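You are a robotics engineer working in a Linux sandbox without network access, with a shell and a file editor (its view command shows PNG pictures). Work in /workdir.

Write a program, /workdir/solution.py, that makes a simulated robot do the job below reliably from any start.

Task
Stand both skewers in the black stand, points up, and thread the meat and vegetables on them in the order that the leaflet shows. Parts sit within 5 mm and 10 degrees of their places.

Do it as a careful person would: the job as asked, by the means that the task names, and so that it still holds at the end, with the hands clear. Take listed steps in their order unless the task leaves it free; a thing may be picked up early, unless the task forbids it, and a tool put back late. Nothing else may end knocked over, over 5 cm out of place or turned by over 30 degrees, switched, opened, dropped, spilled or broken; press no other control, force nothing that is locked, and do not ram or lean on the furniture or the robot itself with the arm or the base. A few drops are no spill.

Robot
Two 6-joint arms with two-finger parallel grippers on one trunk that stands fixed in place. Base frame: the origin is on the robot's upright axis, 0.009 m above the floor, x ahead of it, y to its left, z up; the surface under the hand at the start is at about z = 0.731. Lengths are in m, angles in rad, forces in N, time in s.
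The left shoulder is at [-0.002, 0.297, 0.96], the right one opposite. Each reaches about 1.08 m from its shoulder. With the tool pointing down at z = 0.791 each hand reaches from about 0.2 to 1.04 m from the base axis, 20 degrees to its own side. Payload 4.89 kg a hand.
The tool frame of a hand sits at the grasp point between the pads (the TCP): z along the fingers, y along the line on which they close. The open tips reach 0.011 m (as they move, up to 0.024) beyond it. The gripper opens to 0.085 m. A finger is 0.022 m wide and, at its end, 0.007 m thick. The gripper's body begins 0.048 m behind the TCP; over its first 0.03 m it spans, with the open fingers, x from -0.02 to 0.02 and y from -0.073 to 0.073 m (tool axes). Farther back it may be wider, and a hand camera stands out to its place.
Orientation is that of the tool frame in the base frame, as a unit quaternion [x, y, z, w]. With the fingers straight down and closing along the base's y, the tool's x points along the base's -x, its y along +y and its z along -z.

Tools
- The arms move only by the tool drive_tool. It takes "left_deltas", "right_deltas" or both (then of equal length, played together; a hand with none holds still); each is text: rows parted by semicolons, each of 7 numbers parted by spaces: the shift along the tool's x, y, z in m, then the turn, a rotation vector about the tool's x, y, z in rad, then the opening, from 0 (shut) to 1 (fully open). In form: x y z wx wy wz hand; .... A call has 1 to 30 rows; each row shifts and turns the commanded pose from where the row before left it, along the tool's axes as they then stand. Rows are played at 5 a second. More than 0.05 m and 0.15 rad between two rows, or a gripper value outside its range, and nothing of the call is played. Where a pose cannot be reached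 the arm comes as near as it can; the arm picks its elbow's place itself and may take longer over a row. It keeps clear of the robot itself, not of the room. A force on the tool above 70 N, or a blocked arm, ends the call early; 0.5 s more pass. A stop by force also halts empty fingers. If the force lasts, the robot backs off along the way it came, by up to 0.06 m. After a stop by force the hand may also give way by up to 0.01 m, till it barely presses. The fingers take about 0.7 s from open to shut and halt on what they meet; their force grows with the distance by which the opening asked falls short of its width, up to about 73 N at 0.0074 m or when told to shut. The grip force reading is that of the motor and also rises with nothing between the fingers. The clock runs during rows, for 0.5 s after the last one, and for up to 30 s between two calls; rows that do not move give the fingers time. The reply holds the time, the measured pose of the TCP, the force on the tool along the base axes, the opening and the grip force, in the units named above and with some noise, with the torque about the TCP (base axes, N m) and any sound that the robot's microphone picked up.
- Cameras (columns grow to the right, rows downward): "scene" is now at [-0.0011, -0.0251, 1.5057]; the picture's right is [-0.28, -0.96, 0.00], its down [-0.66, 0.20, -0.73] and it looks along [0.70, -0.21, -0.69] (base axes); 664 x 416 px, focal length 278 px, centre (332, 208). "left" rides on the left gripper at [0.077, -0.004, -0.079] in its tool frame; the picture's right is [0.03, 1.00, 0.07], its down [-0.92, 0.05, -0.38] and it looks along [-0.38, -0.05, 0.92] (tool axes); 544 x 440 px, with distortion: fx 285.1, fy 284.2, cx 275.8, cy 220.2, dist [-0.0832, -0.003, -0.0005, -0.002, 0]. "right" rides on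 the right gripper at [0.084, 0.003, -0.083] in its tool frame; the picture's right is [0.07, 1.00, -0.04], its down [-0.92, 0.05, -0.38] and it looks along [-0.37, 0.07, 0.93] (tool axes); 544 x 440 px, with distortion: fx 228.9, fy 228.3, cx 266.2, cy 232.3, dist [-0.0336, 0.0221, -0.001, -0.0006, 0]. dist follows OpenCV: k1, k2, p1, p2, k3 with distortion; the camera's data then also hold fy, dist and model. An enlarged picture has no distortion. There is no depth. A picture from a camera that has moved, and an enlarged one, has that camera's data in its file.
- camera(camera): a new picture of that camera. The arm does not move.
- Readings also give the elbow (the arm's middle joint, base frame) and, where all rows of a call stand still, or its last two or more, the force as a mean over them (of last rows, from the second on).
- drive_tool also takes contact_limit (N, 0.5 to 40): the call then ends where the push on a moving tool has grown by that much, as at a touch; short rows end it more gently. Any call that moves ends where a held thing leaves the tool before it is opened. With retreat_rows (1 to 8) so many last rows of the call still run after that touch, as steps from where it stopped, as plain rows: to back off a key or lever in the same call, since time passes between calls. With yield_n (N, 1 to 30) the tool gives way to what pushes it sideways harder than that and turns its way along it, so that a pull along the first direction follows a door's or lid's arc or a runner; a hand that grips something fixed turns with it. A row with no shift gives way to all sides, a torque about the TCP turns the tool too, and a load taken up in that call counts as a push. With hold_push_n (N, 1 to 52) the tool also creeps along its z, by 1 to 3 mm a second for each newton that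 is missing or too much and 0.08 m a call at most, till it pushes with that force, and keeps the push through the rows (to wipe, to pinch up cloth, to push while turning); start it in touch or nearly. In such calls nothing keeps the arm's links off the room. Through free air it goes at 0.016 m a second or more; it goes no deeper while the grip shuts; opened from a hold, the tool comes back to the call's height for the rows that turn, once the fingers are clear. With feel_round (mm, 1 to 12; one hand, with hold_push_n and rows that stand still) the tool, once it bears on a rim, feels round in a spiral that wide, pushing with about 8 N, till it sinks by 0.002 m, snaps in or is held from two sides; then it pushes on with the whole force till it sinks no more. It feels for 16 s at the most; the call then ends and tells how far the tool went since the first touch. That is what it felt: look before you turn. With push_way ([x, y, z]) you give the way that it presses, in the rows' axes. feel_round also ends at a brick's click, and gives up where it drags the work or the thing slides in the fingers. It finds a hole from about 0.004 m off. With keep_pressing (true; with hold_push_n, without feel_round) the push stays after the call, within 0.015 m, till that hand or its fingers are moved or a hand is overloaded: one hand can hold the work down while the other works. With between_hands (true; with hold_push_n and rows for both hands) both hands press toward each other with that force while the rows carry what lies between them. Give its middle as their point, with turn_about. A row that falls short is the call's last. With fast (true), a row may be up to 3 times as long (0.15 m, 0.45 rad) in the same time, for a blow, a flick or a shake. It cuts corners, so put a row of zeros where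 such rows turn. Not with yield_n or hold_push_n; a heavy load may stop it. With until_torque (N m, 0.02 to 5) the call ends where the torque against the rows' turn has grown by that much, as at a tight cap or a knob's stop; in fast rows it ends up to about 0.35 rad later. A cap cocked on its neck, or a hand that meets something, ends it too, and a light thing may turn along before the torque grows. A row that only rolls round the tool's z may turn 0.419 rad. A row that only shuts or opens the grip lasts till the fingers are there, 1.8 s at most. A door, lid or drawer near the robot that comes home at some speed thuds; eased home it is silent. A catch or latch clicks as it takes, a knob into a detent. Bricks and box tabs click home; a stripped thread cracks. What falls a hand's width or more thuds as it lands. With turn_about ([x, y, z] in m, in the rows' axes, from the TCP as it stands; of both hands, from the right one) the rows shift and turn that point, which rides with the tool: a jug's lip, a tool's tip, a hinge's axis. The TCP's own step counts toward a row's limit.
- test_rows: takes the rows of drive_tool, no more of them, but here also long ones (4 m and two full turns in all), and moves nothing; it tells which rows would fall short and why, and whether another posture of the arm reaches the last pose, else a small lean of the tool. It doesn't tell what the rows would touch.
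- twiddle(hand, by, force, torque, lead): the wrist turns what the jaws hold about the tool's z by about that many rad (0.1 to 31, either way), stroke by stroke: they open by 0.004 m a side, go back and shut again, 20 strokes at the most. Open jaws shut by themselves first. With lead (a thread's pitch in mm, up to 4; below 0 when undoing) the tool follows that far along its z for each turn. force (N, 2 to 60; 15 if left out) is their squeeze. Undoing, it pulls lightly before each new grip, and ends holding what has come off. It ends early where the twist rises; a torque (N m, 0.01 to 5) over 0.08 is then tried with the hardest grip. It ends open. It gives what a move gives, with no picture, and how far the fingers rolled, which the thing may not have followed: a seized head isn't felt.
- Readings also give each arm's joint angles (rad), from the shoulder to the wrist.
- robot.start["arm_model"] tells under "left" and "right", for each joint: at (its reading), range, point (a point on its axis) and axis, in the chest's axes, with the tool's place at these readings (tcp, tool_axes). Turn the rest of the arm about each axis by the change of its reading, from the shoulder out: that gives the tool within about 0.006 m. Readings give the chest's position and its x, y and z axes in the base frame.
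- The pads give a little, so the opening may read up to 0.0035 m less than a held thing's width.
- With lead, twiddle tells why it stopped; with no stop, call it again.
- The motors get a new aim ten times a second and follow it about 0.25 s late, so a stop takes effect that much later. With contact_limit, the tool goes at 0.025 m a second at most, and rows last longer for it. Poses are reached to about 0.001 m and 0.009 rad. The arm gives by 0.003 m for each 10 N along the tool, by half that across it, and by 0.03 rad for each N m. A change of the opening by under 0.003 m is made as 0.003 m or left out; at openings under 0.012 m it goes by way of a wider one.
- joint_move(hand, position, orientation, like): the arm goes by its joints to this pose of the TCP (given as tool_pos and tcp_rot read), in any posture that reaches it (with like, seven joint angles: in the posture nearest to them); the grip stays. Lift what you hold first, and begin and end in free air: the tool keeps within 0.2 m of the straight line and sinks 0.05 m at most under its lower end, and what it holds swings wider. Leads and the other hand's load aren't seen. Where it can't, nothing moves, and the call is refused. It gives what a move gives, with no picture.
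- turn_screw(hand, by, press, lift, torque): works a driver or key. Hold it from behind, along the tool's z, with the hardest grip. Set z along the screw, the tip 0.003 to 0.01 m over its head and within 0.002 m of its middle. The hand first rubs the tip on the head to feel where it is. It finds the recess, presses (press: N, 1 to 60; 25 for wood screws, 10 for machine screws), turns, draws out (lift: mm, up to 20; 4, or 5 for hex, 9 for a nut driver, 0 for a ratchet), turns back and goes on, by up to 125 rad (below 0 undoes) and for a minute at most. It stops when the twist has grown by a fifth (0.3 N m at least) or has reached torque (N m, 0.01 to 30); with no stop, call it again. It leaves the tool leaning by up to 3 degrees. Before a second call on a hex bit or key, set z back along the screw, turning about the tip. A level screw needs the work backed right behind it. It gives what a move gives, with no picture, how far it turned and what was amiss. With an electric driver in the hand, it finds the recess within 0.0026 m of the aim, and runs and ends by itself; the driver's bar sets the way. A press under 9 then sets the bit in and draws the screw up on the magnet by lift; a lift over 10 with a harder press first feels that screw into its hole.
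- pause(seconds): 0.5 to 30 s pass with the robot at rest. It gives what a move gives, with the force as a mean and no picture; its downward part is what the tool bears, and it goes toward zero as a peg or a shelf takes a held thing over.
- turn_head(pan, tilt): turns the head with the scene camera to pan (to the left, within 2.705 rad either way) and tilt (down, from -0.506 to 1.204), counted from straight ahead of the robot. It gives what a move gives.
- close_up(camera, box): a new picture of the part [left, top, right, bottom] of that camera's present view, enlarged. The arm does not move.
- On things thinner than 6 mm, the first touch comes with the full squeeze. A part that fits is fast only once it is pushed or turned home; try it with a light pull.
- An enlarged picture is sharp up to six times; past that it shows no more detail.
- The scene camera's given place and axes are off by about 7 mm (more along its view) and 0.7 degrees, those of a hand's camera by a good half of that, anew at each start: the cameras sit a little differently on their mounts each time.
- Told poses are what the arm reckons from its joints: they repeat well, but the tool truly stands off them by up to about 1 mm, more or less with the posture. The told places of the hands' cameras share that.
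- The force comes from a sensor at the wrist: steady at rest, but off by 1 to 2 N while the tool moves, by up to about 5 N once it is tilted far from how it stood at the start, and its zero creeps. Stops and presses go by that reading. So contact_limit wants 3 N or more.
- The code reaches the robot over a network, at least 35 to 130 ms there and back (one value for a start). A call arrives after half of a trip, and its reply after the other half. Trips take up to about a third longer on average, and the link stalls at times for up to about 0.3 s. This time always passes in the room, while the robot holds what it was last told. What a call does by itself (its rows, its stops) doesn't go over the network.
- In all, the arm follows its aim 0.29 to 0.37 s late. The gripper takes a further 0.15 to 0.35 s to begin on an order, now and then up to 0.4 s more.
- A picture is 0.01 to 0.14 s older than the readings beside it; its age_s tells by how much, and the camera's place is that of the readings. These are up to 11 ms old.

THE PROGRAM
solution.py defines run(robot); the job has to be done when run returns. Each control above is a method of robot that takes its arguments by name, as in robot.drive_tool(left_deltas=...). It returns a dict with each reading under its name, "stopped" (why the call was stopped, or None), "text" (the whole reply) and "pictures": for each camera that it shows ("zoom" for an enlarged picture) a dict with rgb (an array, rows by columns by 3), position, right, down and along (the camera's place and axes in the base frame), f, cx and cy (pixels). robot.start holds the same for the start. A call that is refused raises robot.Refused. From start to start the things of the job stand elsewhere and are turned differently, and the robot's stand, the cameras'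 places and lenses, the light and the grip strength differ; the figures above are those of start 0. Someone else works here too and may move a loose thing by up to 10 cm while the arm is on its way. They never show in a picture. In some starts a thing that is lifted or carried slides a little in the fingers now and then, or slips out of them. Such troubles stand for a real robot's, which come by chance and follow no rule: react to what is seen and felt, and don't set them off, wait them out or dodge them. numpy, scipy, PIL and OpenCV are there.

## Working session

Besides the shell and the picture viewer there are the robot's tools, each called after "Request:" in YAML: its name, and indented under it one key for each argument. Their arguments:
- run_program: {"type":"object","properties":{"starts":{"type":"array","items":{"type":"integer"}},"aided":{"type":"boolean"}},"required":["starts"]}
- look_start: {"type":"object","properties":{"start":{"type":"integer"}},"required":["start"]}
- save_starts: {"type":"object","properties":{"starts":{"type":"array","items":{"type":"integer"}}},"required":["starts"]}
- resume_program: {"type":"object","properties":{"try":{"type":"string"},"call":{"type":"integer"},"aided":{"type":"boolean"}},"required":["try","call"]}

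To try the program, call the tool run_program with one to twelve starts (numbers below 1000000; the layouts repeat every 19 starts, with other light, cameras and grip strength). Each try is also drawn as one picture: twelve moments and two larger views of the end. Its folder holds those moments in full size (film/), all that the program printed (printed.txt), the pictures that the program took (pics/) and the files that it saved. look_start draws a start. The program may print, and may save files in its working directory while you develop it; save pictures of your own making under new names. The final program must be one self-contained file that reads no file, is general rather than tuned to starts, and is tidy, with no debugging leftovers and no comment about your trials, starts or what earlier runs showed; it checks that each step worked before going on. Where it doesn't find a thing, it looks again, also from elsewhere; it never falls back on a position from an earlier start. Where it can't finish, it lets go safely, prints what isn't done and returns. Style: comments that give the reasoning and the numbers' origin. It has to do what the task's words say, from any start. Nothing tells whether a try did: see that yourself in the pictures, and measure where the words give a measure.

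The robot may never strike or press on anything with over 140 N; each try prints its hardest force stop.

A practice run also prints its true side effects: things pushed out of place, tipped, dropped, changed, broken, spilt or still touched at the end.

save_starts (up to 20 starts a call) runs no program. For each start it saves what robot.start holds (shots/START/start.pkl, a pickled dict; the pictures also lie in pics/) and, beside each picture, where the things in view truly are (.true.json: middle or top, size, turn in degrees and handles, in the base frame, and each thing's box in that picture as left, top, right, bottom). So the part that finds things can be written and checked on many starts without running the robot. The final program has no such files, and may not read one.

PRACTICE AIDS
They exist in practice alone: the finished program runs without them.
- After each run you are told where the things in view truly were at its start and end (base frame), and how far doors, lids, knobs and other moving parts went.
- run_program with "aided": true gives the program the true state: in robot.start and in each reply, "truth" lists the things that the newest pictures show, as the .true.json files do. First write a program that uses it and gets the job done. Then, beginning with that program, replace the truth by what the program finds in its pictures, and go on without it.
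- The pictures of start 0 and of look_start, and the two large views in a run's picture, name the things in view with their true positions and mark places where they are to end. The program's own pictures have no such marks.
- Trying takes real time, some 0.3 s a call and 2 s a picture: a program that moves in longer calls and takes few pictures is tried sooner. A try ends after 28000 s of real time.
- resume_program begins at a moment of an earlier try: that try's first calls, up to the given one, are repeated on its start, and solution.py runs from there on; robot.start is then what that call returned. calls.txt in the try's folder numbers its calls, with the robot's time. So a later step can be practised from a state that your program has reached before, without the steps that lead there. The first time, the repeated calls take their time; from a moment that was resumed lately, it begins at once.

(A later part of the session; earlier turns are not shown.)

```bash
cd /workdir/dev/parts; cat 30_calib.py 40_fit.py 50_find.py
```

```text
# ---------------------------------------------------------------- setting the cameras right

def matched_features(views):
    """For each pair of views, the pixels at which both show the same detail."""
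    sift = cv2.SIFT_create(1200, contrastThreshold=0.03, enable_precise_upscale=True)
    found = []
    for view in views:
        grey = cv2.normalize(cv2.cvtColor(view.rgb, cv2.COLOR_RGB2GRAY), None, 0, 255, cv2.NORM_MINMAX)
        keys, descriptors = sift.detectAndCompute(grey, None)
        if len(keys) > 20:
            found.append((view, np.array([key.pt for key in keys]), descriptors))
    pairs = []
    for (a, in_a, of_a), (b, in_b, of_b) in itertools.combinations(found, 2):
        links = np.array([(best.queryIdx, best.trainIdx) for best, other in cv2.BFMatcher().knnMatch(of_a, of_b, 2)
                          if best.distance < 0.8 * other.distance], int).reshape(-1, 2)
        if len(links) < 10 or np.linalg.norm(a.pose.p - b.pose.p) < 0.1:
            continue
        in_a, in_b = in_a[links[:, 0]], in_b[links[:, 1]]
        points, gaps = crossing(a, in_a, b, in_b)
        # Even as told, the cameras' rays meet within 30 mm, and they meet beyond the fingers.
        sound = (gaps < 0.03) & (a.pose.inverse()(points)[:, 2] > 0.2) & (b.pose.inverse()(points)[:, 2] > 0.2)
        if sound.sum() >= 10:
            pairs.append((a, in_a[sound], b, in_b[sound]))
    return pairs


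def crossing(a, in_a, b, in_b):
    """Where the rays of two views pass each other, and by how much they miss."""
    ray_a, ray_b, base = a.rays(in_a), b.rays(in_b), b.pose.p - a.pose.p
    normal = np.cross(ray_a, ray_b)
    along = (np.cross(base, ray_b) * normal).sum(-1) / ((normal ** 2).sum(-1) + 1e-12)
    return a.pose.p + along[..., None] * ray_a, np.abs(unit(normal) @ base)


def correct_cameras(views, pairs):
    """Shift and turn each camera on its mount so that the matched rays meet.

    The unknowns are six for each camera, and three for each view, since the tool stands
    off its told place. They are small, so the misses are linear in them.
    """
    cameras = list(dict.fromkeys(view.camera for view in views))
    doubt = np.concatenate([([7 * MM] * 3 + [0.7 * DEG] * 3) * len(cameras), [0.4 * MM] * 3 * len(views)])
    slopes, misses = [], []
    for a, in_a, b, in_b in pairs:
        ray_a, ray_b, base = a.rays(in_a), b.rays(in_b), b.pose.p - a.pose.p
        normal, lever_a, lever_b = np.cross(ray_a, ray_b), np.cross(ray_b, base), np.cross(base, ray_a)
        pixel = np.hypot(np.linalg.norm(lever_a, axis=1) / a.f, np.linalg.norm(lever_b, axis=1) / b.f)
        slope = np.zeros((len(normal), len(doubt)))
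        for view, by_shift, by_turn in ((a, -normal, np.cross(ray_a, lever_a)), (b, normal, np.cross(ray_b, lever_b))):
            own, shared = 6 * len(cameras) + 3 * views.index(view), 6 * cameras.index(view.camera)
            slope[:, shared:shared + 6] += np.hstack([by_shift @ view.pose.m, by_turn @ view.pose.m])
            slope[:, own:own + 3] = by_shift
        slopes.append(slope / pixel[:, None] * doubt)
        misses.append(normal @ base / pixel)
    slopes, misses = np.vstack(slopes), np.concatenate(misses)
    errors = np.zeros(len(doubt))
    for tolerance in np.geomspace(10, 0.4, 25):  # pixels; wrong matches fade out as it shrinks
        weighted = slopes.T / (1 + ((misses + slopes @ errors) / tolerance) ** 2) ** 2
        errors = np.linalg.solve(weighted @ slopes + np.eye(len(doubt)), -weighted @ misses)
    for camera, error in zip(cameras, (errors * doubt)[:6 * len(cameras)].reshape(-1, 6)):
        camera.error = camera.error @ Pose(error[:3], rot(error[3:]))
# ---------------------------------------------------------------- fitting shapes to pictures

def sample(image, pixels):
    """The image's values at a two-dimensional array of pixels."""
    pixels = np.asarray(pixels, np.float32)
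    return cv2.remap(image, pixels[..., 0], pixels[..., 1], cv2.INTER_LINEAR, borderMode=cv2.BORDER_REPLICATE)


def outline(view, points, count):
    """Evenly spread points on the outline of a convex body, and its outward normals in the picture."""
    pixels = view.pixels(points)
    hull = cv2.convexHull(pixels.astype(np.float32), returnPoints=False)[:, 0]
    hull = np.append(hull, hull[0])
    sides = np.diff(pixels[hull], axis=0)
    run = np.append(0, np.cumsum(np.linalg.norm(sides, axis=1)))
    where = np.interp(np.linspace(0, run[-1], count, endpoint=False), run, np.arange(len(hull)))
    side, part = where.astype(int), (where % 1)[:, None]
    return (1 - part) * points[hull[side]] + part * points[hull[side + 1]], unit(sides[side, ::-1] * [1, -1])


def edges_near(view, image, points, normals, reach):
    """How far out from each point the image falls most steeply, and by how much within 2 pixels."""
    scale, pixels = view.scale(points.mean(0)), view.pixels(points)
    half = max(int(2 * reach * scale), 4)
    offsets = np.arange(-half - 2, half + 3) / 2
    profiles = sample(image, pixels[:, None] + offsets[:, None] * normals[:, None])
    falls = profiles[:, :-4] - profiles[:, 4:]
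    best = np.argmax((falls * (1 - 0.5 * np.linspace(-1, 1, 2 * half + 1) ** 2))[:, 1:-1], axis=1) + 1
    before, peak, after = (falls[np.arange(len(best)), best + i] for i in (-1, 0, 1))
    fine = np.clip((after - before) / np.maximum(2 * (2 * peak - before - after), 1e-9), -1, 1)
    return (best + fine - half) / 2 / scale, np.maximum(peak, 0) * view.shows(pixels, 2)


def fit_outline(shape, pose, sights, free, reach):
    """Move a convex shape till its outline lies on the edges of the pictures.

    sights are pairs of a view and an image that is about 1 higher on the thing than around it;
    free tells which of the shifts and turns (base axes) may change; reach is how far off the
    pose may be. Gives the pose and the share of its outline in view that has an edge on it.
    """
    size = np.abs(shape).max()
    ways = np.diag([1, 1, 1] + [1 / size] * 3)[np.flatnonzero(free)]
    for span in [*np.geomspace(reach, 1.5 * MM, 6), 1.5 * MM]:
        slopes, gaps, trust, slack, shown = [], [], [], [], 0
        for view, image in sights:
            points, normals = outline(view, pose(shape), 72 if size < 0.05 else 160)
            shown += view.shows(view.pixels(points)).sum()
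            gap, fall = edges_near(view, image, points, normals, span)
            moved = points + MM * (ways[:, None, :3] + np.cross(ways[:, None, 3:], points - pose.p))
            scale = view.scale(pose.p)
            slopes.append(((view.pixels(moved) - view.pixels(points)) * normals).sum(-1).T / (scale * MM))
            gaps.append(gap)
            trust.append(np.clip((fall - 0.08) / 0.12, 0, 1))
            slack.append(np.full(len(gap), np.hypot(0.6 * MM, 0.6 / scale)))  # the food is a little lumpy
        slopes, gaps, trust, slack = map(np.concatenate, (slopes, gaps, trust, slack))
        step = np.zeros(len(ways))
        for tolerance in (span, span / 2, span / 3, span / 3):
            weighted = slopes.T * trust / (1 + ((gaps - slopes @ step) / tolerance) ** 2)
            step = np.linalg.solve(weighted @ slopes + 0.05 * np.eye(len(ways)), weighted @ gaps)
        move = step @ ways
        pose = Pose(pose.p + move[:3], rot(move[3:]) @ pose.m)
    return pose, float(trust @ np.exp(-0.5 * ((gaps - slopes @ step) / slack) ** 2)) / max(shown, 50)


def best_fit(shape, guesses, sights, free, reach):
    """The best of fit_outline from several guesses."""
    return max((fit_outline(shape, guess, sights, free, reach) for guess in guesses),
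               key=lambda fit: fit[1], default=(None, 0.0))


def search_level(view, image, shape, z, turns, cell, count):
    """The likeliest poses of a convex shape at this height within reach, by the edges along its outline."""
    grid = np.stack(np.meshgrid(*(np.arange(*span, cell) for span in WITHIN_REACH), z, indexing="ij"), -1)[:, :, 0]
    seen = view.shows(view.pixels(grid))
    if seen.sum() < 100:
        return []
    crop = np.ix_(seen.any(1), seen.any(0))
    grid, seen = grid[crop], seen[crop]
    middle = grid[seen].mean(0)
    flat = sample(cv2.GaussianBlur(image, (0, 0), 0.5 * cell * view.scale(middle)), view.pixels(grid))
    falls = -np.array(np.gradient(flat)) * seen
    pad = int(3 * np.abs(shape).max() / cell) + 2
    falls = np.pad(falls / (np.hypot(*falls) + 0.04), ((0, 0), (pad, pad), (pad, pad)))  # any clear edge counts 1
    scores = np.zeros((len(turns), *seen.shape), np.float32)
    for score, turn in zip(scores, turns):
        rim = view.on_level(view.pixels(outline(view, Pose(middle, turn)(shape), 32)[0]), z) - middle
        normals = unit(np.cross(np.roll(rim, -1, 0) - np.roll(rim, 1, 0), UP))
        normals = (normals * np.sign((normals * rim).sum()) / len(rim)).astype(np.float32)
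        for (i, j), normal in zip(np.clip(np.rint(rim[:, :2] / cell).astype(int) + pad, 0, 2 * pad), normals):
            window = falls[:, i:i + seen.shape[0], j:j + seen.shape[1]]
            score += window[0] * normal[0] + window[1] * normal[1]
    best = scores.max(0)
    peaks = np.argwhere((best == cv2.dilate(best, np.ones((9, 9)))) & (best > 0.25))
    peaks = sorted(map(tuple, peaks), key=lambda peak: -best[peak])[:count]
    return [Pose(grid[i, j], turns[scores[:, i, j].argmax()]) for i, j in peaks]


def spins(period, step):
    return [rot(UP * angle * DEG) for angle in np.arange(-period / 2, period / 2, step)]


def pattern(*radii):
    """Level shifts to try: none, then six on each ring."""
    return np.array([0 * UP] + [radius * spin[0] for radius in radii for spin in spins(360, 60)])
# ---------------------------------------------------------------- finding the things

SLIDE, SLIDE_AND_SPIN = (1, 1, 0, 0, 0, 0), (1, 1, 0, 0, 0, 1)
SKEWER_SHOWS = 0.3  # sight_skewer gives over 0.4 for a skewer, and under 0.2 for the print behind it
ON_ITS_SIDE = [spin @ rot(LEFT * np.pi / 2) for spin in spins(180, 22.5)]


def hue_and_saturation(rgb):
    chroma = rgb @ REDNESS + 1j * (rgb @ [0, 0.866, -0.866])
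    return np.angle(chroma, deg=True), np.abs(chroma) / (rgb.sum(-1) + 0.05)


def brassiness(rgb):
    """From 0 to 1. Brass has hardly any blue, and its hue lies between a tomato's and a pepper's."""
    in_hue = np.clip((30 - np.abs(hue_and_saturation(rgb)[0] - 45)) / 10, 0, 1)
    return in_hue * np.clip(1 - 3 * rgb[..., 2] / (rgb.sum(-1) + 1e-3), 0, 1)


def find_plate(view, plate, z, last_seen=None):
    """Poses that a flat thing may have, with x away from the robot, and how well each fits; the best first."""
    sight = view.sight(plate.tint)
    guesses = search_level(*sight, plate.shape, z, spins(180, 4), 5 * MM, 8) + [last_seen]
    fits = [fit_outline(plate.shape, guess, [sight], SLIDE_AND_SPIN, 10 * MM) for guess in guesses if guess]
    return sorted(fits, key=lambda fit: -fit[1])


@dataclass(eq=False)
class Piece:
    kind: Kind
    pose: Pose
    score: float


def ring_colours(view, kind, pose, size):
    """48 colours along a piece's outline, drawn at this part of its true size."""
    rim = outline(view, pose(kind.shape), 48)[0] - pose.p
    return sample(view.colours, view.pixels(pose.p + size * rim[None]))[0]


def skin_match(view, kind, pose):
    """1 if the colour just inside this outline is the kind's, falling to 0 outside its ranges."""
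    colours = ring_colours(view, kind, pose, 0.87)
    skin = np.median(colours[np.argsort(colours @ kind.tint)[24:]], 0)  # the other half may be a cut face
    outside = [(value - np.clip(value, *limits)) / width
               for value, limits, width in zip(hue_and_saturation(skin), (kind.hue, kind.saturation), (8, 0.05))]
    return float(np.exp(-np.sum(np.square(outside))))


def stands_alone(view, kind, pose):
    """1 if the kind's tint ends at this outline; 0 if it runs on to both sides, as along the table's edge."""
    inside, outside = (ring_colours(view, kind, pose, size) @ kind.tint for size in (0.87, 1.3))
    return float(np.clip((np.percentile(inside, 75) - outside.reshape(2, -1).min(0).max()) / 0.35, 0, 1))


def upright_turns(kind):
    return spins(90, 30 if kind.square else 90)


def find_pieces(view, table, on_its_side):
    """Everything in this view that might be food."""
    found = []
    for kind in KINDS:
        turns, half = (ON_ITS_SIDE, kind.girth / 2) if on_its_side else (upright_turns(kind), kind.height / 2)
        sight, free = view.sight(kind.tint), SLIDE_AND_SPIN if len(turns) > 1 else SLIDE
        for guess in search_level(*sight, kind.shape, table.z + LARGE_BOARD.top / 2 + half, turns, 2.5 * MM, 14):
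            guess.p = view.on_level(view.pixels(guess.p), table.ground(guess.p) + half)
            if skin_match(view, kind, guess) > 0.2:
                pose, fit = fit_outline(kind.shape, guess, [sight], free, 4 * MM)
                found.append(Piece(kind, pose, fit * skin_match(view, kind, pose) * stands_alone(view, kind, pose)))
    return found


def find_bore(view, kind, pose):
    """The way from a piece's middle to the mouth of its bore, and how clearly that shows (0 to 1)."""
    cell, line = 0.25 * MM, unit(view.pose.p - pose.p)
    plane = turn_onto(UP, line)[:, :2]
    steps = np.arange(-80, 81) * cell
    grid = np.stack(np.meshgrid(steps, steps), -1)
    mouth = kind.height / 2 - 1.5 * MM  # it shows where the rounded lip ends
    patch = sample(view.colours, view.pixels(pose.p + grid @ plane.T))
    radius = np.linalg.norm(grid, axis=-1)
    face = np.median(patch[radius < 11 * MM], 0)
    # The bore is darker than the face. In the middle, where one may see through it, it can be of any colour.
    darker = np.max(face - patch, -1) / (0.4 * face.max() + 1e-6)
    shaded = np.where(radius < 4 * MM, np.abs(darker), darker)
    odd = np.clip(shaded + 2 * np.linalg.norm(unit(patch) - unit(face), axis=-1), 0, 1)
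    near = radius[52:-52, 52:-52]
    disc, ring = near < 3.9 * MM, (near > 4.5 * MM) & (near < 7 * MM)
    response = cv2.filter2D(odd.astype(np.float32), -1, (disc / disc.sum() - ring / ring.sum()).astype(np.float32))
    response[radius > 0.95 * mouth] = 0
    peak = response > 0.9 * response.max()
    if not peak.any():
        return pose.axis, 0.0
    aside = plane @ grid[peak].mean(0) * (1 - mouth / np.linalg.norm(view.pose.p - pose.p))
    return unit(aside + line * np.sqrt(mouth ** 2 - aside @ aside)), float(response.max())


def ridges(image, columns):
    """From 0 to 1, how much each pixel is lighter, or darker, than both of those so many columns aside."""
    rises = [image - np.roll(image, shift, axis=1) for shift in (-columns, columns)]
    ridge = np.maximum(np.maximum(np.minimum(*rises), -np.maximum(*rises)), 0)
    return ridge / (ridge + 0.2)


def slide_to_handle(view, skewer, reach):
    """Slide a skewer along itself to where steel, brass and steel follow each other; and that contrast."""
    toward = view.pose.p - skewer.p
    surface = HANDLE[2] * unit(toward - (toward @ skewer.axis) * skewer.axis)
    slides, run = np.arange(-reach, reach, 0.25 * MM), np.arange(-16, 163) * MM + MM / 2
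    pixels = view.pixels(skewer.p + surface + (slides[:, None] + run)[..., None] * skewer.axis)
    colours = sample(view.colours, pixels)
    brass = np.clip(colours @ YELLOWNESS / (colours.sum(-1) + 0.1) / 0.2, 0, 1) * view.shows(pixels)
    handle = brass[:, (run > 0) & (run < 16 * MM)].mean(1)  # the guard may hide its upper half
    tang = brass[:, run < 0].mean(1)
    shaft = brass[:, run > GUARD[1]].reshape(len(slides), -1, 16).mean(2).max(1)  # its yellowest 16 mm
    best = np.argmax(handle - tang - 0.3 * shaft)
    return skewer + slides[best] * skewer.axis, float(handle[best] - max(tang[best], shaft[best]))


def find_skewers(view, z):
    """Scores and rough poses of skewers that lie at this height: a bright line from a brass patch."""
    hue, saturation = hue_and_saturation(view.colours)
    scale = view.scale(view.on_level(np.array(view.rgb.shape[1::-1]) / 2, z))
    brass = np.float32(np.minimum(saturation, 0.36) * ((hue > 24) & (hue < 65) & (view.colours[..., 0] > 0.4)))
    brass = cv2.GaussianBlur(brass, (0, 0), min(4 * MM * scale, 20))
    seeds = np.argwhere((brass == cv2.dilate(brass, np.ones((15, 15)))) & (brass > 0.15))
    ways = np.array([level(angle * DEG) for angle in range(360)])
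    along, across = np.arange(28, 165, 4) * MM, np.arange(-12, 13) * MM
    offsets = ways[:, None, None] * along[:, None] + np.cross(UP, ways)[:, None, None] * across[:, None, None]
    found = []
    for seed in sorted(seeds, key=lambda seed: -brass[tuple(seed)])[:12]:
        handle = view.on_level(seed[::-1], z)
        fan = sample(view.colours, view.pixels(handle + offsets.reshape(360, -1, 3))).reshape(offsets.shape)
        grey = np.clip(1.5 - 10 * hue_and_saturation(fan)[1], 0, 1)
        blue = fan[..., 2]  # steel outshines the wood most in blue
        steel = ((ridges(blue, 4) + ridges(blue, 2)) * grey).mean(-1) * grey.mean(-1) * (np.abs(across) < 8.5 * MM)
        way, line = np.unravel_index(steel.argmax(), steel.shape)
        shoulder = handle + np.cross(UP, ways[way]) * across[line] - ways[way] * HANDLE[1] / 2
        skewer, contrast = slide_to_handle(view, Pose(shoulder, turn_onto(UP, ways[way])), 20 * MM)
        if steel.max() > 0.2 and contrast > 0.3:
            found.append((float(steel.max()) * contrast, skewer))
    return found


def close_sight(view, kind, place):
    """As View.sight, but with the onion's rings, glints and other gaps under 5 mm filled in."""
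    size = 2 * int(2.5 * MM * view.scale(place)) + 1
    disc = cv2.getStructuringElement(cv2.MORPH_ELLIPSE, (size, size))
    return view, cv2.morphologyEx(view.sight(kind.tint)[1], cv2.MORPH_CLOSE, disc)


def facing_sight(view, kind, pose):
    """As View.sight. Seen along its bore, though, an aubergine is not dark but light."""
    along = angle_between(view.pose.p - pose.p, pose.axis) < 30 * DEG
    return view.sight(kind.tint - 2 * along * kind.tint.mean())


def measure_piece(views, kind, near):
    """A piece's whole pose from close views: its place from the outlines, its axis from the bore."""
    sights = [close_sight(view, kind, near) for view in views]

    def fitted(places, turns, reach, any_height=True):
        guesses = itertools.starmap(Pose, itertools.product(places, turns))
        return best_fit(kind.shape, guesses, sights, (1, 1, any_height, 0, 0, len(turns) > 1), reach)

    # From afar, a leaning piece is misplaced by up to 20 mm.
    pose, fit = fitted(near + pattern(10 * MM, 20 * MM), upright_turns(kind), 8 * MM, any_height=False)
    lying = fitted([pose.p], ON_ITS_SIDE, 6 * MM)
    for reach in (5 * MM, 3 * MM, 3 * MM):
        bores = [way * clear for way, clear in (find_bore(view, kind, pose) for view in views) if clear > 0.4]
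        if bores:
            lean = turn_onto(UP, np.sum(bores, 0))
            pose, fit = fitted([pose.p], [lean @ turn for turn in upright_turns(kind)], reach)
    if not bores or lying[1] > fit + 0.2:
        pose, fit = lying
    return Piece(kind, pose, fit * skin_match(views[0], kind, pose))


def sight_skewer(view, skewer, reach, length):
    """The skewer, moved across the line of sight to where this view shows it; and how clearly it shows.

    The brass handle gives its place. The shaft gives only its direction, as the glint on it is off its middle.
    """
    aside, cell = unit(np.cross(skewer.axis, view.pose.p - skewer.p)), 0.25 * MM
    across = np.arange(-reach - 11 * MM, reach + 11 * MM, cell)

    def strip(run):
        return sample(view.colours, view.pixels(skewer(run[:, None] * UP)[:, None] + across[:, None] * aside))

    grip = np.arange(3, 18) * MM
    brass = brassiness(cv2.GaussianBlur(strip(grip), (11, 1), 2)).mean(0)
    inner, outer = (int(edge / cell) for edge in (HANDLE[2] - MM, HANDLE[2] + MM))
    contrast = np.minimum(*(np.roll(brass, way * inner) - np.roll(brass, way * outer) for way in (-1, 1)))

    run = np.arange(SHAFT[0] + 12 * MM, length, 2 * MM)
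    light = cv2.GaussianBlur(strip(run)[..., 2], (21, 1), MM / cell)
    ridge = ridges(light, 14)
    lines = np.array(list(itertools.product(np.flatnonzero(np.abs(across) < reach), repeat=2)))
    share = (run - grip.mean()) / (length - grip.mean())
    columns = np.rint(lines[:, :1] * (1 - share) + lines[:, 1:] * share).astype(int)
    about = np.arange(-6, 7)
    scores = ridge[np.arange(len(run)), columns].mean(1) + contrast[lines[:, :1] + about].max(1)
    first, last = across[lines[scores > 0.985 * scores.max()]].mean(0)
    near = lines[scores.argmax(), 0] + about
    middle = across[near[contrast[near].argmax()]]
    low = skewer(grip.mean() * UP) + middle * aside
    high = skewer(length * UP) + (middle + last - first) * aside
    log('  plane', view.camera.name, middle / MM, (first - middle) / MM, (last - first) / MM, contrast[near].max(), scores.max())  #dbg
    return pose_with(turn_onto(skewer.axis, high - low) @ skewer.m, grip.mean() * UP, low), float(scores.max())


def skewer_plane(view, skewer, length):
    """The plane through the camera and a skewer, as a point and a normal."""
    skewer = slide_to_handle(view, sight_skewer(view, skewer, 20 * MM, length)[0], 15 * MM)[0]
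    skewer, clear = sight_skewer(view, skewer, 5 * MM, length)
    if clear < SKEWER_SHOWS:
        raise Setback("the skewer is not where it should be")
    return view.pose.p, unit(np.cross(skewer.axis, skewer.p - view.pose.p))


def skewer_in_planes(skewer, planes):
    """The skewer, moved onto the line in which two planes meet."""
    points, normals = map(np.array, zip(*planes))
    axis = unit(np.cross(*normals))
    shift = np.linalg.lstsq(normals, ((points - skewer.p) * normals).sum(1), rcond=None)[0]
    return Pose(skewer.p + shift, turn_onto(skewer.axis, axis * np.sign(axis @ skewer.axis)) @ skewer.m)
```

```bash
cd /workdir/dev/parts; cat 60_table.py 70_plan.py
```

```text
# ---------------------------------------------------------------- what is on the table

SAME_PLACE = 22 * MM  # the middles of two pieces, or of two handles, are farther apart than this
LIKELY = 0.42         # food scores more than this, shadows and stains less


@dataclass(eq=False)
class Block:
    """An upright prism under this pose: a rectangle with the half sizes core, grown by a radius."""
    pose: Pose
    radius: float
    core: tuple = (0, 0)

    def beside(self, points):
        beyond = np.abs(self.pose.inverse()(points)[..., :2]) - self.core
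        return np.linalg.norm(np.maximum(beyond, 0), axis=-1) - self.radius


def hand_balls(opening):
    """Rows of x, y, z (tool axes) and radius of balls that cover the gripper and its camera."""
    half = opening / 2 / MM
    tip = 24 - 57 + np.sqrt(57 ** 2 - (half - 5) ** 2)  # the fingers swing on 57 mm links
    finger = [(x, half + 3.5, tip - back, 3.5) for x in (-9, 0, 9) for back in (2, 10, 19, 28, 37)]
    finger += [(0, half + 5, tip - 28, 11), (0, half + 10, tip - 48, 15), (0, 54, -60, 20), (0, 22, -62, 21)]
    body = [(0, 0, -z, 42) for z in (100, 135, 170, 205)] + [(80, 0, -98, 27), (-42, 0, -100, 24)]
    return MM * np.vstack([finger, np.multiply(finger, [1, -1, 1, 1]), body])


class Table:
    """Where the things were last seen, and how far the job has come."""
    LEAFLET_LEAN, LEAFLET_TOP = 30 * DEG, 0.27

    def __init__(self):
        self.z = 0.731  # as the task gives it, until it is measured
        self.plates = {}
        self.leaflet_feet = (WITHIN_REACH[1], [WITHIN_REACH[0][1]] * 2)  # x as a function of y
        self.skewers = []  # those that still lie
        self.pieces = []   # every guess, so one place may be listed as several kinds
        self.stacks = {}   # for each socket that holds a skewer, the pieces on it

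    def socket(self, side):
        return self.plates[STAND](SOCKETS[side])

    def point(self, side):
        return self.socket(side) + UP * SHAFT[1]

    def seat(self, side):
        """Where the next piece comes to rest."""
        return self.socket(side) + UP * (GUARD[1] + sum(kind.height for kind in self.stacks[side]))

    def plate_blocks(self):
        return [Block(pose + UP * plate.top, plate.corner, plate.core) for plate, pose in self.plates.items()]

    def ground(self, place):
        return max([self.z] + [block.pose.p[2] for block in self.plate_blocks() if block.beside(place) < 0])

    def settled(self, piece):
        """A measured piece made to lie exactly on its surface, which is known better than it was seen."""
        kind, pose = piece.kind, piece.pose
        if angle_between(pose.axis, UP) < 9 * DEG:  # on a board's edge a piece leans by twice that or more
            pose = Pose(pose.p, turn_onto(pose.axis, UP) @ pose.m)
        foot = pose(kind.shape)[:, 2].min()
        drop = min((foot - self.ground(pose.p + kind.radius * spin[0]) for spin in spins(360, 45)), key=abs)
        return Piece(kind, pose + -drop * UP if abs(drop) < 7 * MM else pose, piece.score)

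    def before_leaflets(self, points):
        x, y, z = np.moveaxis(points, -1, 0)
        before = np.interp(y, *self.leaflet_feet) - x
        return before * np.cos(self.LEAFLET_LEAN) + (z - self.z) * np.sin(self.LEAFLET_LEAN)

    def trace_leaflets(self, pairs):
        """Find the leaflets' lower edge from the details of their print that two views share."""
        found = [points[gaps < 1.5 * MM] for points, gaps in itertools.starmap(crossing, pairs)]
        x, y, z = np.vstack(found).T
        feet = x - (z - self.z) * np.tan(self.LEAFLET_LEAN)
        printed = (z > self.z + 0.05) & (z < self.z + self.LEAFLET_TOP) & (feet < WITHIN_REACH[0][1] + 0.1)
        stations = np.arange(*WITHIN_REACH[1], 0.01)
        line = []
        for station in stations:
            gaps = np.where(printed, np.abs(y - station), np.inf)
            nearest = np.argsort(gaps)[:40]
            line.append(np.median(feet[nearest]) if gaps[nearest[10]] < 0.1 else WITHIN_REACH[0][1] + 0.1)
        self.leaflet_feet = (stations, line)

    def in_sight(self, view, place):
        """Whether a place on the table is in this view, with no food on a skewer in front of it."""
        if not view.shows(view.pixels(place), 0.02 * view.scale(place)):
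            return False
        for side in self.stacks:
            column = view.pixels(np.linspace(self.socket(side), self.seat(side), 20))
            if np.linalg.norm(column - view.pixels(place), axis=1).min() < 0.032 * view.scale(self.seat(side)):
                return False
        return True

    def note_plates(self, view, plates):
        """Take each plate's best fit that lies on the open table; the large board comes before the small."""
        for plate in plates:
            self.plates.pop(plate, None)
        for plate in plates:
            for pose, fit in find_plate(view, plate, self.z):
                if fit > 0.3 and self.ground(pose.p) == self.z and self.before_leaflets(pose.p) > 0.03:
                    self.plates[plate] = pose
                    break

    def note_skewers(self, views):
        self.skewers, wanted = [], len(SOCKETS) - len(self.stacks)
        found = [guess for view in views if wanted for guess in find_skewers(view, self.z + SKEWER_ON_REST)
                 if self.in_sight(view, guess[1].p) and self.before_leaflets(at_height(guess[1].p, self.z)) > 0]
        for _, skewer in sorted(found, key=lambda guess: -guess[0]):
            # The rest's wood can pass for brass, and a shaft that crosses it for another skewer.
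            twice = any(apart(other.inverse()(skewer([UP * GUARD[1], UP * 0.12])), UP).max() < 12 * MM
                        for other in self.skewers)
            if not twice and len(self.skewers) < wanted:
                log('skewer seen', _, skewer.p, skewer.axis)  #dbg
                self.skewers.append(skewer)

    def note_pieces(self, views, fallen_too):
        """What these views cannot show is remembered."""
        self.pieces = [piece for piece in self.pieces if not any(self.in_sight(view, piece.pose.p) for view in views)]
        for view, on_its_side in itertools.product(views, {False, fallen_too}):
            for piece in find_pieces(view, self, on_its_side):
                place = piece.pose.p
                if REST in self.plates and Block(self.plates[REST], 0, REST.core).beside(place) < 0.02:
                    piece.score -= 0.15  # its wooden bars can pass for food
                if piece.score > 0.25 and self.in_sight(view, place) and self.before_leaflets(place) > 0.005:
                    self.pieces.append(piece)

    def forget(self, place):
        self.pieces = [piece for piece in self.pieces if apart(piece.pose.p, place) > SAME_PLACE]

    def free_spots(self):
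        """Places on the boards, those farthest from other food first."""
        spots = [self.plates[board]([x, y, board.top]) for board in (LARGE_BOARD, SMALL_BOARD) if board in self.plates
                 for x, y in itertools.product(*np.outer(board.core - 0.03, np.linspace(-1, 1, 4)))]
        taken = [piece.pose.p for piece in self.pieces if piece.score > LIKELY]
        return sorted(spots, key=lambda spot: -min((apart(spot, place) for place in taken), default=0))

    def blocks(self, but=None):
        """All that the hand has to keep off, but for the piece, skewer or socket that it works on."""
        blocks = self.plate_blocks() + [Block(Pose(self.z * UP), np.inf)]
        if REST in self.plates:  # its two bars
            blocks += [Block(self.plates[REST] @ Pose(MM * np.array([0, y, 31])), 6 * MM, (45 * MM, 0))
                       for y in (-73, 73)]
        for side in range(len(SOCKETS)):
            blocks.append(Block(Pose(self.socket(side)), 12 * MM))
            if side in self.stacks and side != but:
                blocks += [Block(Pose(self.seat(side)), AUBERGINE.radius + 2 * MM),
                           Block(Pose(self.point(side)), SHAFT[2] + 4 * MM)]
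        for skewer in self.skewers:
            if not (isinstance(but, Pose) and apart(skewer.p, but.p) < SAME_PLACE):
                blocks += [Block(Pose(skewer(UP * (low + high) / 2) + UP * radius, rot(UP * bearing(skewer.axis))),
                                 MM, ((high - low) / 2, radius)) for low, high, radius in (TANG, HANDLE, GUARD, SHAFT)]
        for piece in self.pieces:
            if piece.score > LIKELY and not (isinstance(but, Piece) and apart(piece.pose.p, but.pose.p) < SAME_PLACE):
                top = piece.pose(piece.kind.shape)[:, 2].max()
                blocks.append(Block(Pose(at_height(piece.pose.p, top + 2 * MM)), piece.kind.radius + MM))
        return blocks

    def room(self, arm, pose, opening, blocks):
        """The least gap around the hand and the wrist. Heights are known better, so gaps above count fourfold."""
        balls = hand_balls(opening)
        points = np.vstack([pose(balls[:, :3]), arm.posture(pose)[1]])
        radii = np.append(balls[:, 3], [0.062] * 4)
        gaps = [np.maximum(self.before_leaflets(points), points[:, 2] - self.z - self.LEAFLET_TOP) - radii]
        for block in blocks:
            above = points[:, 2] - block.pose.p[2]
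            direct = np.hypot(np.maximum(block.beside(points), 0), np.maximum(above, 0))
            gaps.append(np.maximum(direct - radii, 4 * (above - radii)))
        return np.min(gaps)
# ---------------------------------------------------------------- choosing how to hold things

# At this tilt a skewer passes in front of the hand's camera, and the wrist stays 40 mm over the table.
FOOD_TILT = 49 * DEG
PAD_CORNER = MM * np.array([-9, 0, 21])     # 2.5 mm inside the pads' lowest corner at that tilt
PAD_MIDDLE = MM * np.array([-3, 0, 15])     # a shaft through here runs across the whole pad
CAMERA_EDGE = MM * np.array([97, 0, -82])   # where the camera's housing comes nearest to a skewer
SHAFT_GRIP = GUARD[1] + 24 * MM             # the pads just clear the guard
TRAVEL = 0.34                               # over the table: the skewers' points, a piece, and 0.05 of sinking
SKEWER_TRAVEL = TRAVEL + 0.06               # a held skewer hangs so much lower than a piece
TIGHT, ROOMY = 1.5 * MM, 8 * MM


@dataclass(eq=False)
class Visit:
    """A pose of the hand among the things, reached straight down from a gate above them."""
    arm: Arm
    pose: Pose
    gate: Pose
    opening: float
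    cost: float

    @property
    def winding(self):
        """Which way the wrist is wound. With the camera on top it is near one of its two stops."""
        return round(self.arm.posture(self.pose)[0][6] / np.pi)


def cheapest(visits):
    return min(filter(None, visits), key=lambda visit: visit.cost, default=None)


def visit(table, arm, pose, opening, blocks, cost=0.0, height=TRAVEL):
    """The visit to this pose, dearer where it is tight or far; None if it cannot be made."""
    if not arm.posture(pose):
        return None
    room = table.room(arm, pose, opening, blocks)
    if room < TIGHT:
        return None
    inward = arm.inward(pose)
    for drawn_in in (0, 0.04):
        gate = Pose(at_height(pose.p, table.z + height) + drawn_in * inward, pose.m)
        # The pose has to stay in reach when a last look shifts it a little.
        spare = [Pose(pose.p - 5 * MM * inward, rot(UP * turn * DEG) @ pose.m) for turn in (-2, 2)]
        if arm.reaches(gate, pose, *spare):
            slant = [Pose(p, pose.m) for p in np.linspace(pose.p, gate.p, 5)] if drawn_in else []
            if all(arm.posture(step) and table.room(arm, step, opening, blocks) > TIGHT for step in slant):
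                stretch = max(0.9 - arm.posture(gate)[0][3], 0)
                return Visit(arm, pose, gate, opening, cost + max(ROOMY - room, 0) / MM + 5 * stretch + 50 * drawn_in)
    return None


def width_between_pads(piece, axes):
    shape = piece.kind.shape
    return piece.kind.girth + np.ptp(piece.pose(shape) @ axes[:, 1]) - np.ptp(shape[:, 0])


def downward(axes):
    """Down, as nearly as the plane of the pads allows."""
    return unit(np.cross(np.cross(UP, axes[:, 1]), axes[:, 1]))


def holds_on_piece(table, arm, piece, tilt):
    """Visits that put the pads on a piece's sides, the hand at this tilt against its bore."""
    kind, blocks = piece.kind, table.blocks(but=piece)
    for flip, degrees in itertools.product((0, np.pi), range(0, 360, 10)):
        frame = piece.pose.m @ rot(AHEAD * flip)
        axes = frame @ hand_axes(degrees * DEG, tilt)
        if axes[2, 2] > -0.6 or abs(axes[2, 1]) > 0.45:  # the hand, or one finger, would be too low
            continue
        # A square piece taken across its corners may turn and come loose.
        askew = abs((degrees + 45) % 90 - 45) / 4 * kind.square + 12 * abs(axes[2, 1])
        sideways = 1.5 * (1 - unit(piece.pose.p - arm.base) @ axes[:, 2])
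        # The pads' lower corner goes 5 mm over the piece's foot, but no deeper than keeps its middle on them.
        down = -frame[:, 2] if frame[2, 2] > 0.7 else downward(axes)
        depth = min((kind.shape @ (down @ frame)).max() - 5 * MM, 11 * MM)
        corner = PAD_CORNER * [np.clip(-2 * down @ axes[:, 0], -1, 1), 1, 1]
        for higher, play in itertools.product((0, 4 * MM, 9 * MM), (14 * MM, 8 * MM)):
            pose = pose_with(axes, corner, piece.pose.p + (depth - higher) * down)
            cost = askew + sideways + 20 * higher / kind.height + (14 * MM - play) / (4 * MM)
            found = visit(table, arm, pose, width_between_pads(piece, axes) + play, blocks, cost)
            yield found
            if not arm.posture(pose) or found and found.cost < cost + 1.5:
                break


def upright_grip(tool, piece):
    """A piece's pose in the tool's frame, its z taken as the end of the bore that is nearer the camera."""
    grip = tool.inverse() @ piece
    return grip if grip.axis @ CAMERA_EDGE > 0 else Pose(grip.p, grip.m @ rot(AHEAD * np.pi))


def righting(grip):
    """The hand's axes that make the held thing stand upright, with the fingers heading straight ahead."""
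    return rot(-UP * bearing(grip.m[2])) @ grip.m.T


def way_onto_skewer(table, hold, side, kind, grip):
    """The visit that sets a piece from this hold on its seat; grip is the piece's pose in the tool's frame."""
    axes, blocks = righting(grip), table.blocks(but=side)
    corner, camera = (np.array([PAD_CORNER, CAMERA_EDGE]) - grip.p) @ axes.T
    # Where the pads stand out under the piece, it is let go a little higher and slides home.
    place = table.seat(side) + UP * max(kind.height / 2, 4 * MM - corner[2])
    if camera[0] > -2 * SHAFT[2] and place[2] + camera[2] < table.point(side)[2] + 0.03:
        return None
    normal = bearing(table.plates[STAND].m[:, 0])
    ways = [visit(table, hold.arm, pose_with(rot(UP * (normal + degrees * DEG)) @ axes, grip.p, place),
                  kind.girth + 14 * MM, blocks, abs(degrees) / 15) for degrees in range(-80, 81, 5)]
    for way in filter(None, ways):  # a lightly held piece creeps while the wrist rolls it over
        way.cost += 3 * abs(way.winding - hold.winding)
    return cheapest(ways)


def best_hold(table, arms, piece, side):
    """The best hold from which a piece can go straight onto this skewer."""
    holds = []
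    for arm in arms:
        dearest_first = sorted(filter(None, holds_on_piece(table, arm, piece, FOOD_TILT)), key=lambda hold: -hold.cost)
        for hold in {hold.winding: hold for hold in dearest_first}.values():
            way = way_onto_skewer(table, hold, side, piece.kind, upright_grip(hold.pose, piece.pose))
            if way:
                hold.cost += way.cost
                holds.append(hold)
    return cheapest(holds)


def detour(table, arms, piece, side):
    """The two visits that take a piece anyhow and set it down on a board so that best_hold finds a way."""
    holds = [cheapest(holds_on_piece(table, arm, piece, tilt))
             for arm in arms for tilt in (0, FOOD_TILT / 2, FOOD_TILT, np.pi / 2, np.pi - FOOD_TILT)]
    kind, pose, blocks = piece.kind, piece.pose, table.blocks(but=piece)
    laid = turn_onto(pose.axis, UP) @ pose.m if pose.axis[2] > 0.7 else pose.m
    for spot, degrees in itertools.product(table.free_spots()[:10], sorted(range(-180, 180, 30), key=abs)):
        axes = rot(UP * degrees * DEG) @ laid
        there = Pose(spot - UP * (kind.shape @ axes[2]).min(), axes)
        ways = {visit(table, hold.arm, there @ pose.inverse() @ hold.pose, hold.opening, blocks, hold.cost): hold
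                for hold in holds if hold}
        way = cheapest(ways)
        onward = way and best_hold(table, arms, Piece(kind, there, piece.score), side)
        if onward and table.room(onward.arm, onward.pose, onward.opening, blocks) > 3 * TIGHT:
            return ways[way], way
    raise Setback(f"the {kind.name} cannot be taken")


def hold_on_skewer(table, arm, skewer):
    """The visit that takes a lying skewer by its shaft, the fingers slanting toward the handle.

    At 45 degrees to the shaft, the hand is as steep when the skewer stands as when it lies.
    Off its rest the shaft lies low, and is taken nearer the pads' corner.
    """
    axes = hand_axes(bearing(-skewer.axis), 45 * DEG - np.arcsin(skewer.axis[2]) / 2)
    return cheapest(visit(table, arm, pose_with(axes, point, skewer(UP * (SHAFT_GRIP + along))), 24 * MM,
                          table.blocks(but=skewer), 3 * shallow + along / (2 * MM), SKEWER_TRAVEL)
                    for shallow, point in enumerate(np.linspace(PAD_MIDDLE, PAD_CORNER, 3)) for along in (0, 15 * MM))


def way_into_socket(table, arm, side, grip):
    """The visit that seats a held skewer. The hand comes from the side, so the head sees the other way across."""
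    axes, blocks, socket = righting(grip), table.blocks(but=side), table.socket(side)
    turns = {degrees: rot(UP * (bearing(socket) - arm.side * degrees * DEG)) for degrees in range(35, 100, 5)}
    return cheapest(visit(table, arm, pose_with(turn @ axes, grip.p, socket), 34 * MM, blocks,
                          abs(degrees - 80) / 10, SKEWER_TRAVEL) for degrees, turn in turns.items())
```

```bash
cd /workdir/dev; cat parts/75_look.py; cat wrap.py build.py pn.py
```

```text
# ---------------------------------------------------------------- looking about

# The views for setting a hand's camera right. They see the same place with different parts of the
# picture and rolled both ways, which tells a shift of the camera from a turn. In degrees: heading,
# tilt and roll of the line of sight, how far the camera is turned from it, and then the distance.
SETTING_VIEWS = ((-30, 55, 0, 30, 20, 0.7), (0, 40, -70, -30, 20, 0.38), (0, 40, -70, 30, -25, 0.38),
                 (-30, 40, -140, -30, 20, 0.45), (30, 25, -140, -30, -25, 0.38), (30, 55, 0, -30, 20, 0.7),
                 (0, 40, 70, 30, 20, 0.38), (0, 40, 70, -30, -25, 0.38), (-30, 25, 140, 30, -25, 0.38))
CAMERA_PITCH = 22 * DEG  # a hand's camera looks toward the fingers by this much
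MIDDLE = np.mean(WITHIN_REACH, axis=1)


class Lookout:
    """The robot, and the ways in which it keeps its picture of the table up to date."""

    def __init__(self, robot):
        self.robot = robot
        self.arms = [Arm(robot, "right"), Arm(robot, "left")]
        self.head = Camera(robot, "scene")
        self.table = Table()

    def rise(self, arm, height=TRAVEL):
        """Straight up, or drawn in as far as the arm's reach asks."""
        top = Pose(at_height(arm.aim.p, self.table.z + height), arm.aim.m)
        if arm.aim.p[2] < top.p[2] - 0.01:
            tops = [top + drawn_in * arm.inward(top) for drawn_in in (0, 0.04, 0.08)]
            arm.move(next(filter(arm.posture, tops), top), step=0.02)

    def park(self, but=None):
        """Take the hands up, and out of the head's view and each other's way."""
        for arm in self.arms:
            home = Pose(np.array([0.4, 0.55, 1.1] if arm.side > 0 else [0.32, -0.8, 1.1]), hand_axes(0, 0, 0))
            if arm is not but and apart(arm.aim.p, home.p) > 0.01:
                self.rise(arm)
                arm.swing(home)

    def views_from_above(self, place, radius):
        """Two pictures of a place by the nearer hand's camera, the second from 0.16 m nearer."""
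        arm = min(self.arms, key=lambda arm: apart(arm.base, place))
        over = at_height(place, self.table.z + TRAVEL)
        for drawn_in, degrees in itertools.product((0, 0.08, 0.16), (10, 30)):
            heading = bearing(place - arm.base) - arm.side * degrees * DEG  # straight out, the wrist is at its stop
            poses = [Pose(over - (drawn_in + back) * level(heading), hand_axes(heading, FOOD_TILT))
                     for back in (0.16, 0)]
            if arm.reaches(*poses):
                self.park(but=arm)
                for pose in poses:
                    arm.swing(pose)
                    arm.jaws(arm.FULLY_OPEN)
                    yield arm.camera.look(place, radius)
                return

    def views_of_all(self):
        for y in np.arange(WITHIN_REACH[1][0] + 0.2, WITHIN_REACH[1][1] - 0.1, 0.2):
            yield from self.views_from_above(np.array([MIDDLE[0], y, self.table.z]), 0.25)

    def locate_stand(self, views):
        """Take the stand's pose from the view that shows it best; no more are taken after a clear one."""
        table, stand, best = self.table, None, 0.35  # the hand may hide more than half of it
        last_seen = table.plates.get(STAND)
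        for view in views:
            for pose, fit in find_plate(view, STAND, table.z, last_seen):
                # The fingers are black too, so a fit counts a tenth less for each 0.1 m that the stand would have moved.
                fit -= apart(pose.p, (last_seen or pose).p)
                if fit > best:
                    stand, best = pose, fit
            if stand: log('stand by', view.camera.name, best, (stand.p - (last_seen or stand).p) / MM, truth=('stand', stand.p + UP * 0.018))  #dbg
            if best > 0.55:
                break
        if not stand:
            raise Setback("the stand is not in sight")
        table.plates[STAND] = stand
        return stand

    def check_stand(self, arm):
        """Measure the stand with the hand that is to work on it, so that this arm's errors cancel."""
        old = self.table.plates[STAND]
        close = arm.camera.look(old.p, 0.14)
        new = self.locate_stand([self.head.look(old.p, 0.25), close])
        if apart(old(SOCKETS), new(SOCKETS)).max() > 10 * MM:
            raise Setback("the stand has been moved")
        self.table.plates[STAND] = fit_outline(STAND.shape, new, [close.sight(STAND.tint)], SLIDE_AND_SPIN, 5 * MM)[0]
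        keep('stand', view=close, old=old, new=new, stand=self.table.plates[STAND])  #dbg
        log('stand by hand', fit_outline(STAND.shape, new, [close.sight(STAND.tint)], SLIDE_AND_SPIN, 5 * MM)[1], truth=('stand', self.table.plates[STAND].p + UP * 0.018))  #dbg

    def setting_views(self, arm):
        target = self.table.plates[STAND].p + [0.15, 0.12 * arm.side, 0.09]  # between stand and leaflets
        self.park(but=arm)
        for heading, tilt, roll, aside, down, distance in SETTING_VIEWS:
            sight = hand_axes(bearing(target - arm.base) - arm.side * heading * DEG, tilt * DEG, -arm.side * roll * DEG)
            axes = sight @ rot(AHEAD * arm.side * aside * DEG) @ rot(LEFT * (CAMERA_PITCH + down * DEG))
            pose = pose_with(axes, arm.camera.mount.p, target - distance * sight[:, 2])
            with contextlib.suppress(Setback):  # some may be out of reach; the others suffice
                arm.swing(pose)
                arm.move(pose)  # so that it stands quite still
                yield arm.camera.look(target, 0.2)

    def get_ready(self):
        """Try the grippers, set the cameras right, and measure the table's height and where the leaflets stand."""
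        table = self.table
        self.park()
        for arm in self.arms:
            arm.jaws(0, rest=8)
            arm.strength = arm.feel()
            arm.jaws(arm.FULLY_OPEN)
        self.robot.turn_head(pan=-0.2, tilt=0.75)  # toward MIDDLE
        stand = self.locate_stand(itertools.chain([self.head.look([*MIDDLE, table.z], 1)], self.views_of_all()))
        self.park()
        views = [self.head.look(stand.p - 0.08 * AHEAD, 0.2), self.head.look(stand.p + [0.17, 0, 0.13], 0.28)]
        hand_views = [view for arm in self.arms for view in self.setting_views(arm)]
        pairs = matched_features(views + hand_views)
        if len(pairs) < 10:
            raise Setback("the cameras see too little to be set right")
        correct_cameras(views + hand_views, pairs)
        sights = [view.sight(STAND.tint) for view in hand_views]
        stand, fit = fit_outline(STAND.shape, self.locate_stand(views), sights, (1, 1, 1, 0, 0, 1), 25 * MM)
        log('ready', fit, stand.p, len(pairs), len(hand_views), [a.strength for a in self.arms], [c.error.p / MM for c in (self.head, *(a.camera for a in self.arms))], truth=('stand', stand.p + UP * 0.018))  #dbg
        if fit < 0.5:
            raise Setback("the cameras do not agree on where the stand is")
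        table.plates[STAND], table.z = stand, stand.p[2]
        table.trace_leaflets(pairs)

    def survey(self, thorough):
        """Look over the whole table, since things may have been moved; if thorough, with the hands' cameras too."""
        table = self.table
        self.park()
        wide = self.head.look([*MIDDLE, table.z], 0.38)
        views = [self.head.look([MIDDLE[0], MIDDLE[1] + aside, table.z], 0.2) for aside in (0.45, 0, -0.45)]
        if thorough:
            views += self.views_of_all()
            self.park()
        stand = self.locate_stand([wide, *views])
        table.note_plates(wide, (REST, LARGE_BOARD, SMALL_BOARD))
        close = self.head.look(stand.p + 0.1 * UP, 0.13)
        for side in SIDES:
            if not table.stacks.get(side):
                table.stacks.pop(side, None)
                if sight_skewer(close, Pose(table.socket(side)), 4 * MM, 0.19)[1] > SKEWER_SHOWS:
                    table.stacks[side] = []
        table.note_skewers(views)
        table.note_pieces(views, fallen_too=thorough)
        keep('survey', wide=wide, parts=views, table=table, stack=close)  #dbg
# ======== dev wrapper
import pickle, time, traceback
np.set_printoptions(precision=3, suppress=True, linewidth=200)
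_S = dict(t=0, truth=[], kept=[], seen=[], out=None, tools={})
def _fmt(v):
    if isinstance(v, (float, np.floating)): return '%.3g' % v
    if isinstance(v, np.ndarray): return str(v.round(1 if np.abs(v).max() > 1.5 else 3))
    if isinstance(v, (list, tuple)): return '(' + ' '.join(map(_fmt, v)) + ')'
    return str(v)
def log(*a, truth=None):
    s = ''
    if truth:
        c = [t for t in _S['truth'] if truth[0] in t['name']]
        if c:
            t = min(c, key=lambda t: np.linalg.norm(truth[1] - t['centre'])); s = '| err %s tilt %s' % (((truth[1] - t['centre']) / MM).round(1), t.get('tilt'))
    line = ' '.join(['%6.1f' % _S['t'], *map(_fmt, a), s])
    if _S['out'] is None: _S['out'] = open('log.txt', 'w')
    print(line, file=_S['out'], flush=True)
    if str(a[0]).startswith('!'): print(line[:110])
def _plain(v):
    if isinstance(v, View): return dict(_='view', rgb=cv2.imencode('.png', v.rgb)[1], p=v.pose.p, m=v.pose.m, f=v.f, c=v.centre, cam=v.camera.name, truth=getattr(v, 'truth', None))
    if isinstance(v, Pose): return dict(_='pose', p=v.p.copy(), m=v.m.copy())
    if isinstance(v, Piece): return dict(_='piece', kind=v.kind.name, pose=_plain(v.pose), score=v.score)
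    if isinstance(v, Table): return dict(_='table', z=v.z, plates=[_plain(v.plates.get(p)) for p in (STAND, REST, LARGE_BOARD, SMALL_BOARD)], feet=v.leaflet_feet, skewers=_plain(getattr(v, 'skewers', [])), pieces=_plain(v.pieces), stacks={k: len(s) for k, s in v.stacks.items()})
    if isinstance(v, (list, tuple)): return [_plain(x) for x in v]
    return v
def keep(tag, **k): _S['kept'].append(dict(tag=tag, t=_S['t'], **{n: _plain(v) for n, v in k.items()}))
_init = View.__init__
def _init2(self, *a): _init(self, *a); self.truth = _S['truth']
View.__init__ = _init2
_run = run
def _fault(robot, name, k): pass
def run(robot):
    trace = []
    class Spy:
        start = robot.start; Refused = robot.Refused
        def __getattr__(s, name):
            def call(**k):
                _fault(robot, name, k)
                r = getattr(robot, name)(**k)
                _S['t'] = r.get('time_s', _S['t'])
                if name in ('close_up', 'camera'): _S['truth'] = r.get('truth') or []
                trace.append(dict(call=name, t=_S['t'], args=k, **{n: v for n, v in r.items() if n not in ('pictures', 'text')}))
                extra = [l[:130] for l in r['text'].split('\n') if l and not l.startswith(('left', 'right', 'chest', 'head', 'time')) and 'changed by as much' not in l]
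                if extra and name != 'close_up': log('   >', name, *extra)
                return r
            return call
    t0 = time.time()
    try: _run(Spy())
    except Exception: print(traceback.format_exc()[-700:])
    log('! end; real', time.time() - t0, 'cpu', time.process_time())
    pickle.dump(_S['kept'], open('kept.pkl', 'wb'))
    pickle.dump(trace, open('trace.pkl', 'wb'))
import glob,sys
src='\n\n'.join(open(f).read() for f in sorted(glob.glob('/workdir/dev/parts/*.py')))
open('/workdir/dev/main.py','w').write(src+'\n\ndef log(*a,**k): pass\ndef keep(*a,**k): pass\n')
if 'final' in sys.argv: open('/workdir/solution.py','w').write(''.join(l for l in src.splitlines(True) if '#dbg' not in l))
if 'dev' in sys.argv: open('/workdir/solution.py','w').write(src+'\n\n'+open('/workdir/dev/wrap.py').read())
import pickle,glob,re,numpy as np
def pinches(pat):
    out=[]
    for d in sorted(glob.glob('/workdir/runs/'+pat)):
        try: L=open(d+'/log.txt').read().split('\n')
        except Exception: continue
        S=None;cur=None;rows=[];feel=None
        for l in L:
            w=l.split()
            if len(w)<3: continue
            if w[1]=='ready': S=dict(zip(('right','left'),map(float,re.search(r'\(([\d. ]+)\)',l).group(1).split())))
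            if w[1]=='inspect': kind=w[2]
            if w[1]=='last': cur=dict(run=d.split('/')[-1],t=float(w[0]),kind=kind,arm=w[3],S=S[w[3]],rows=[],end=None); out.append(cur)
            if w[1]=='feel': feel=[float(x) for x in re.findall(r'[\d.]+',l)[1:]]
            if cur and not cur['end']:
                if w[1]=='pinch': cur['rows'].append([*map(float,w[2:5]),len(feel),feel[0],float(w[0])])
                if w[1]=='pinched': cur['end']='ok'
                if 'left the tool' in l: cur['end']='spike'
    for c in out: c['rows']=np.array(c['rows'])
    return [c for c in out if len(c['rows'])]
```

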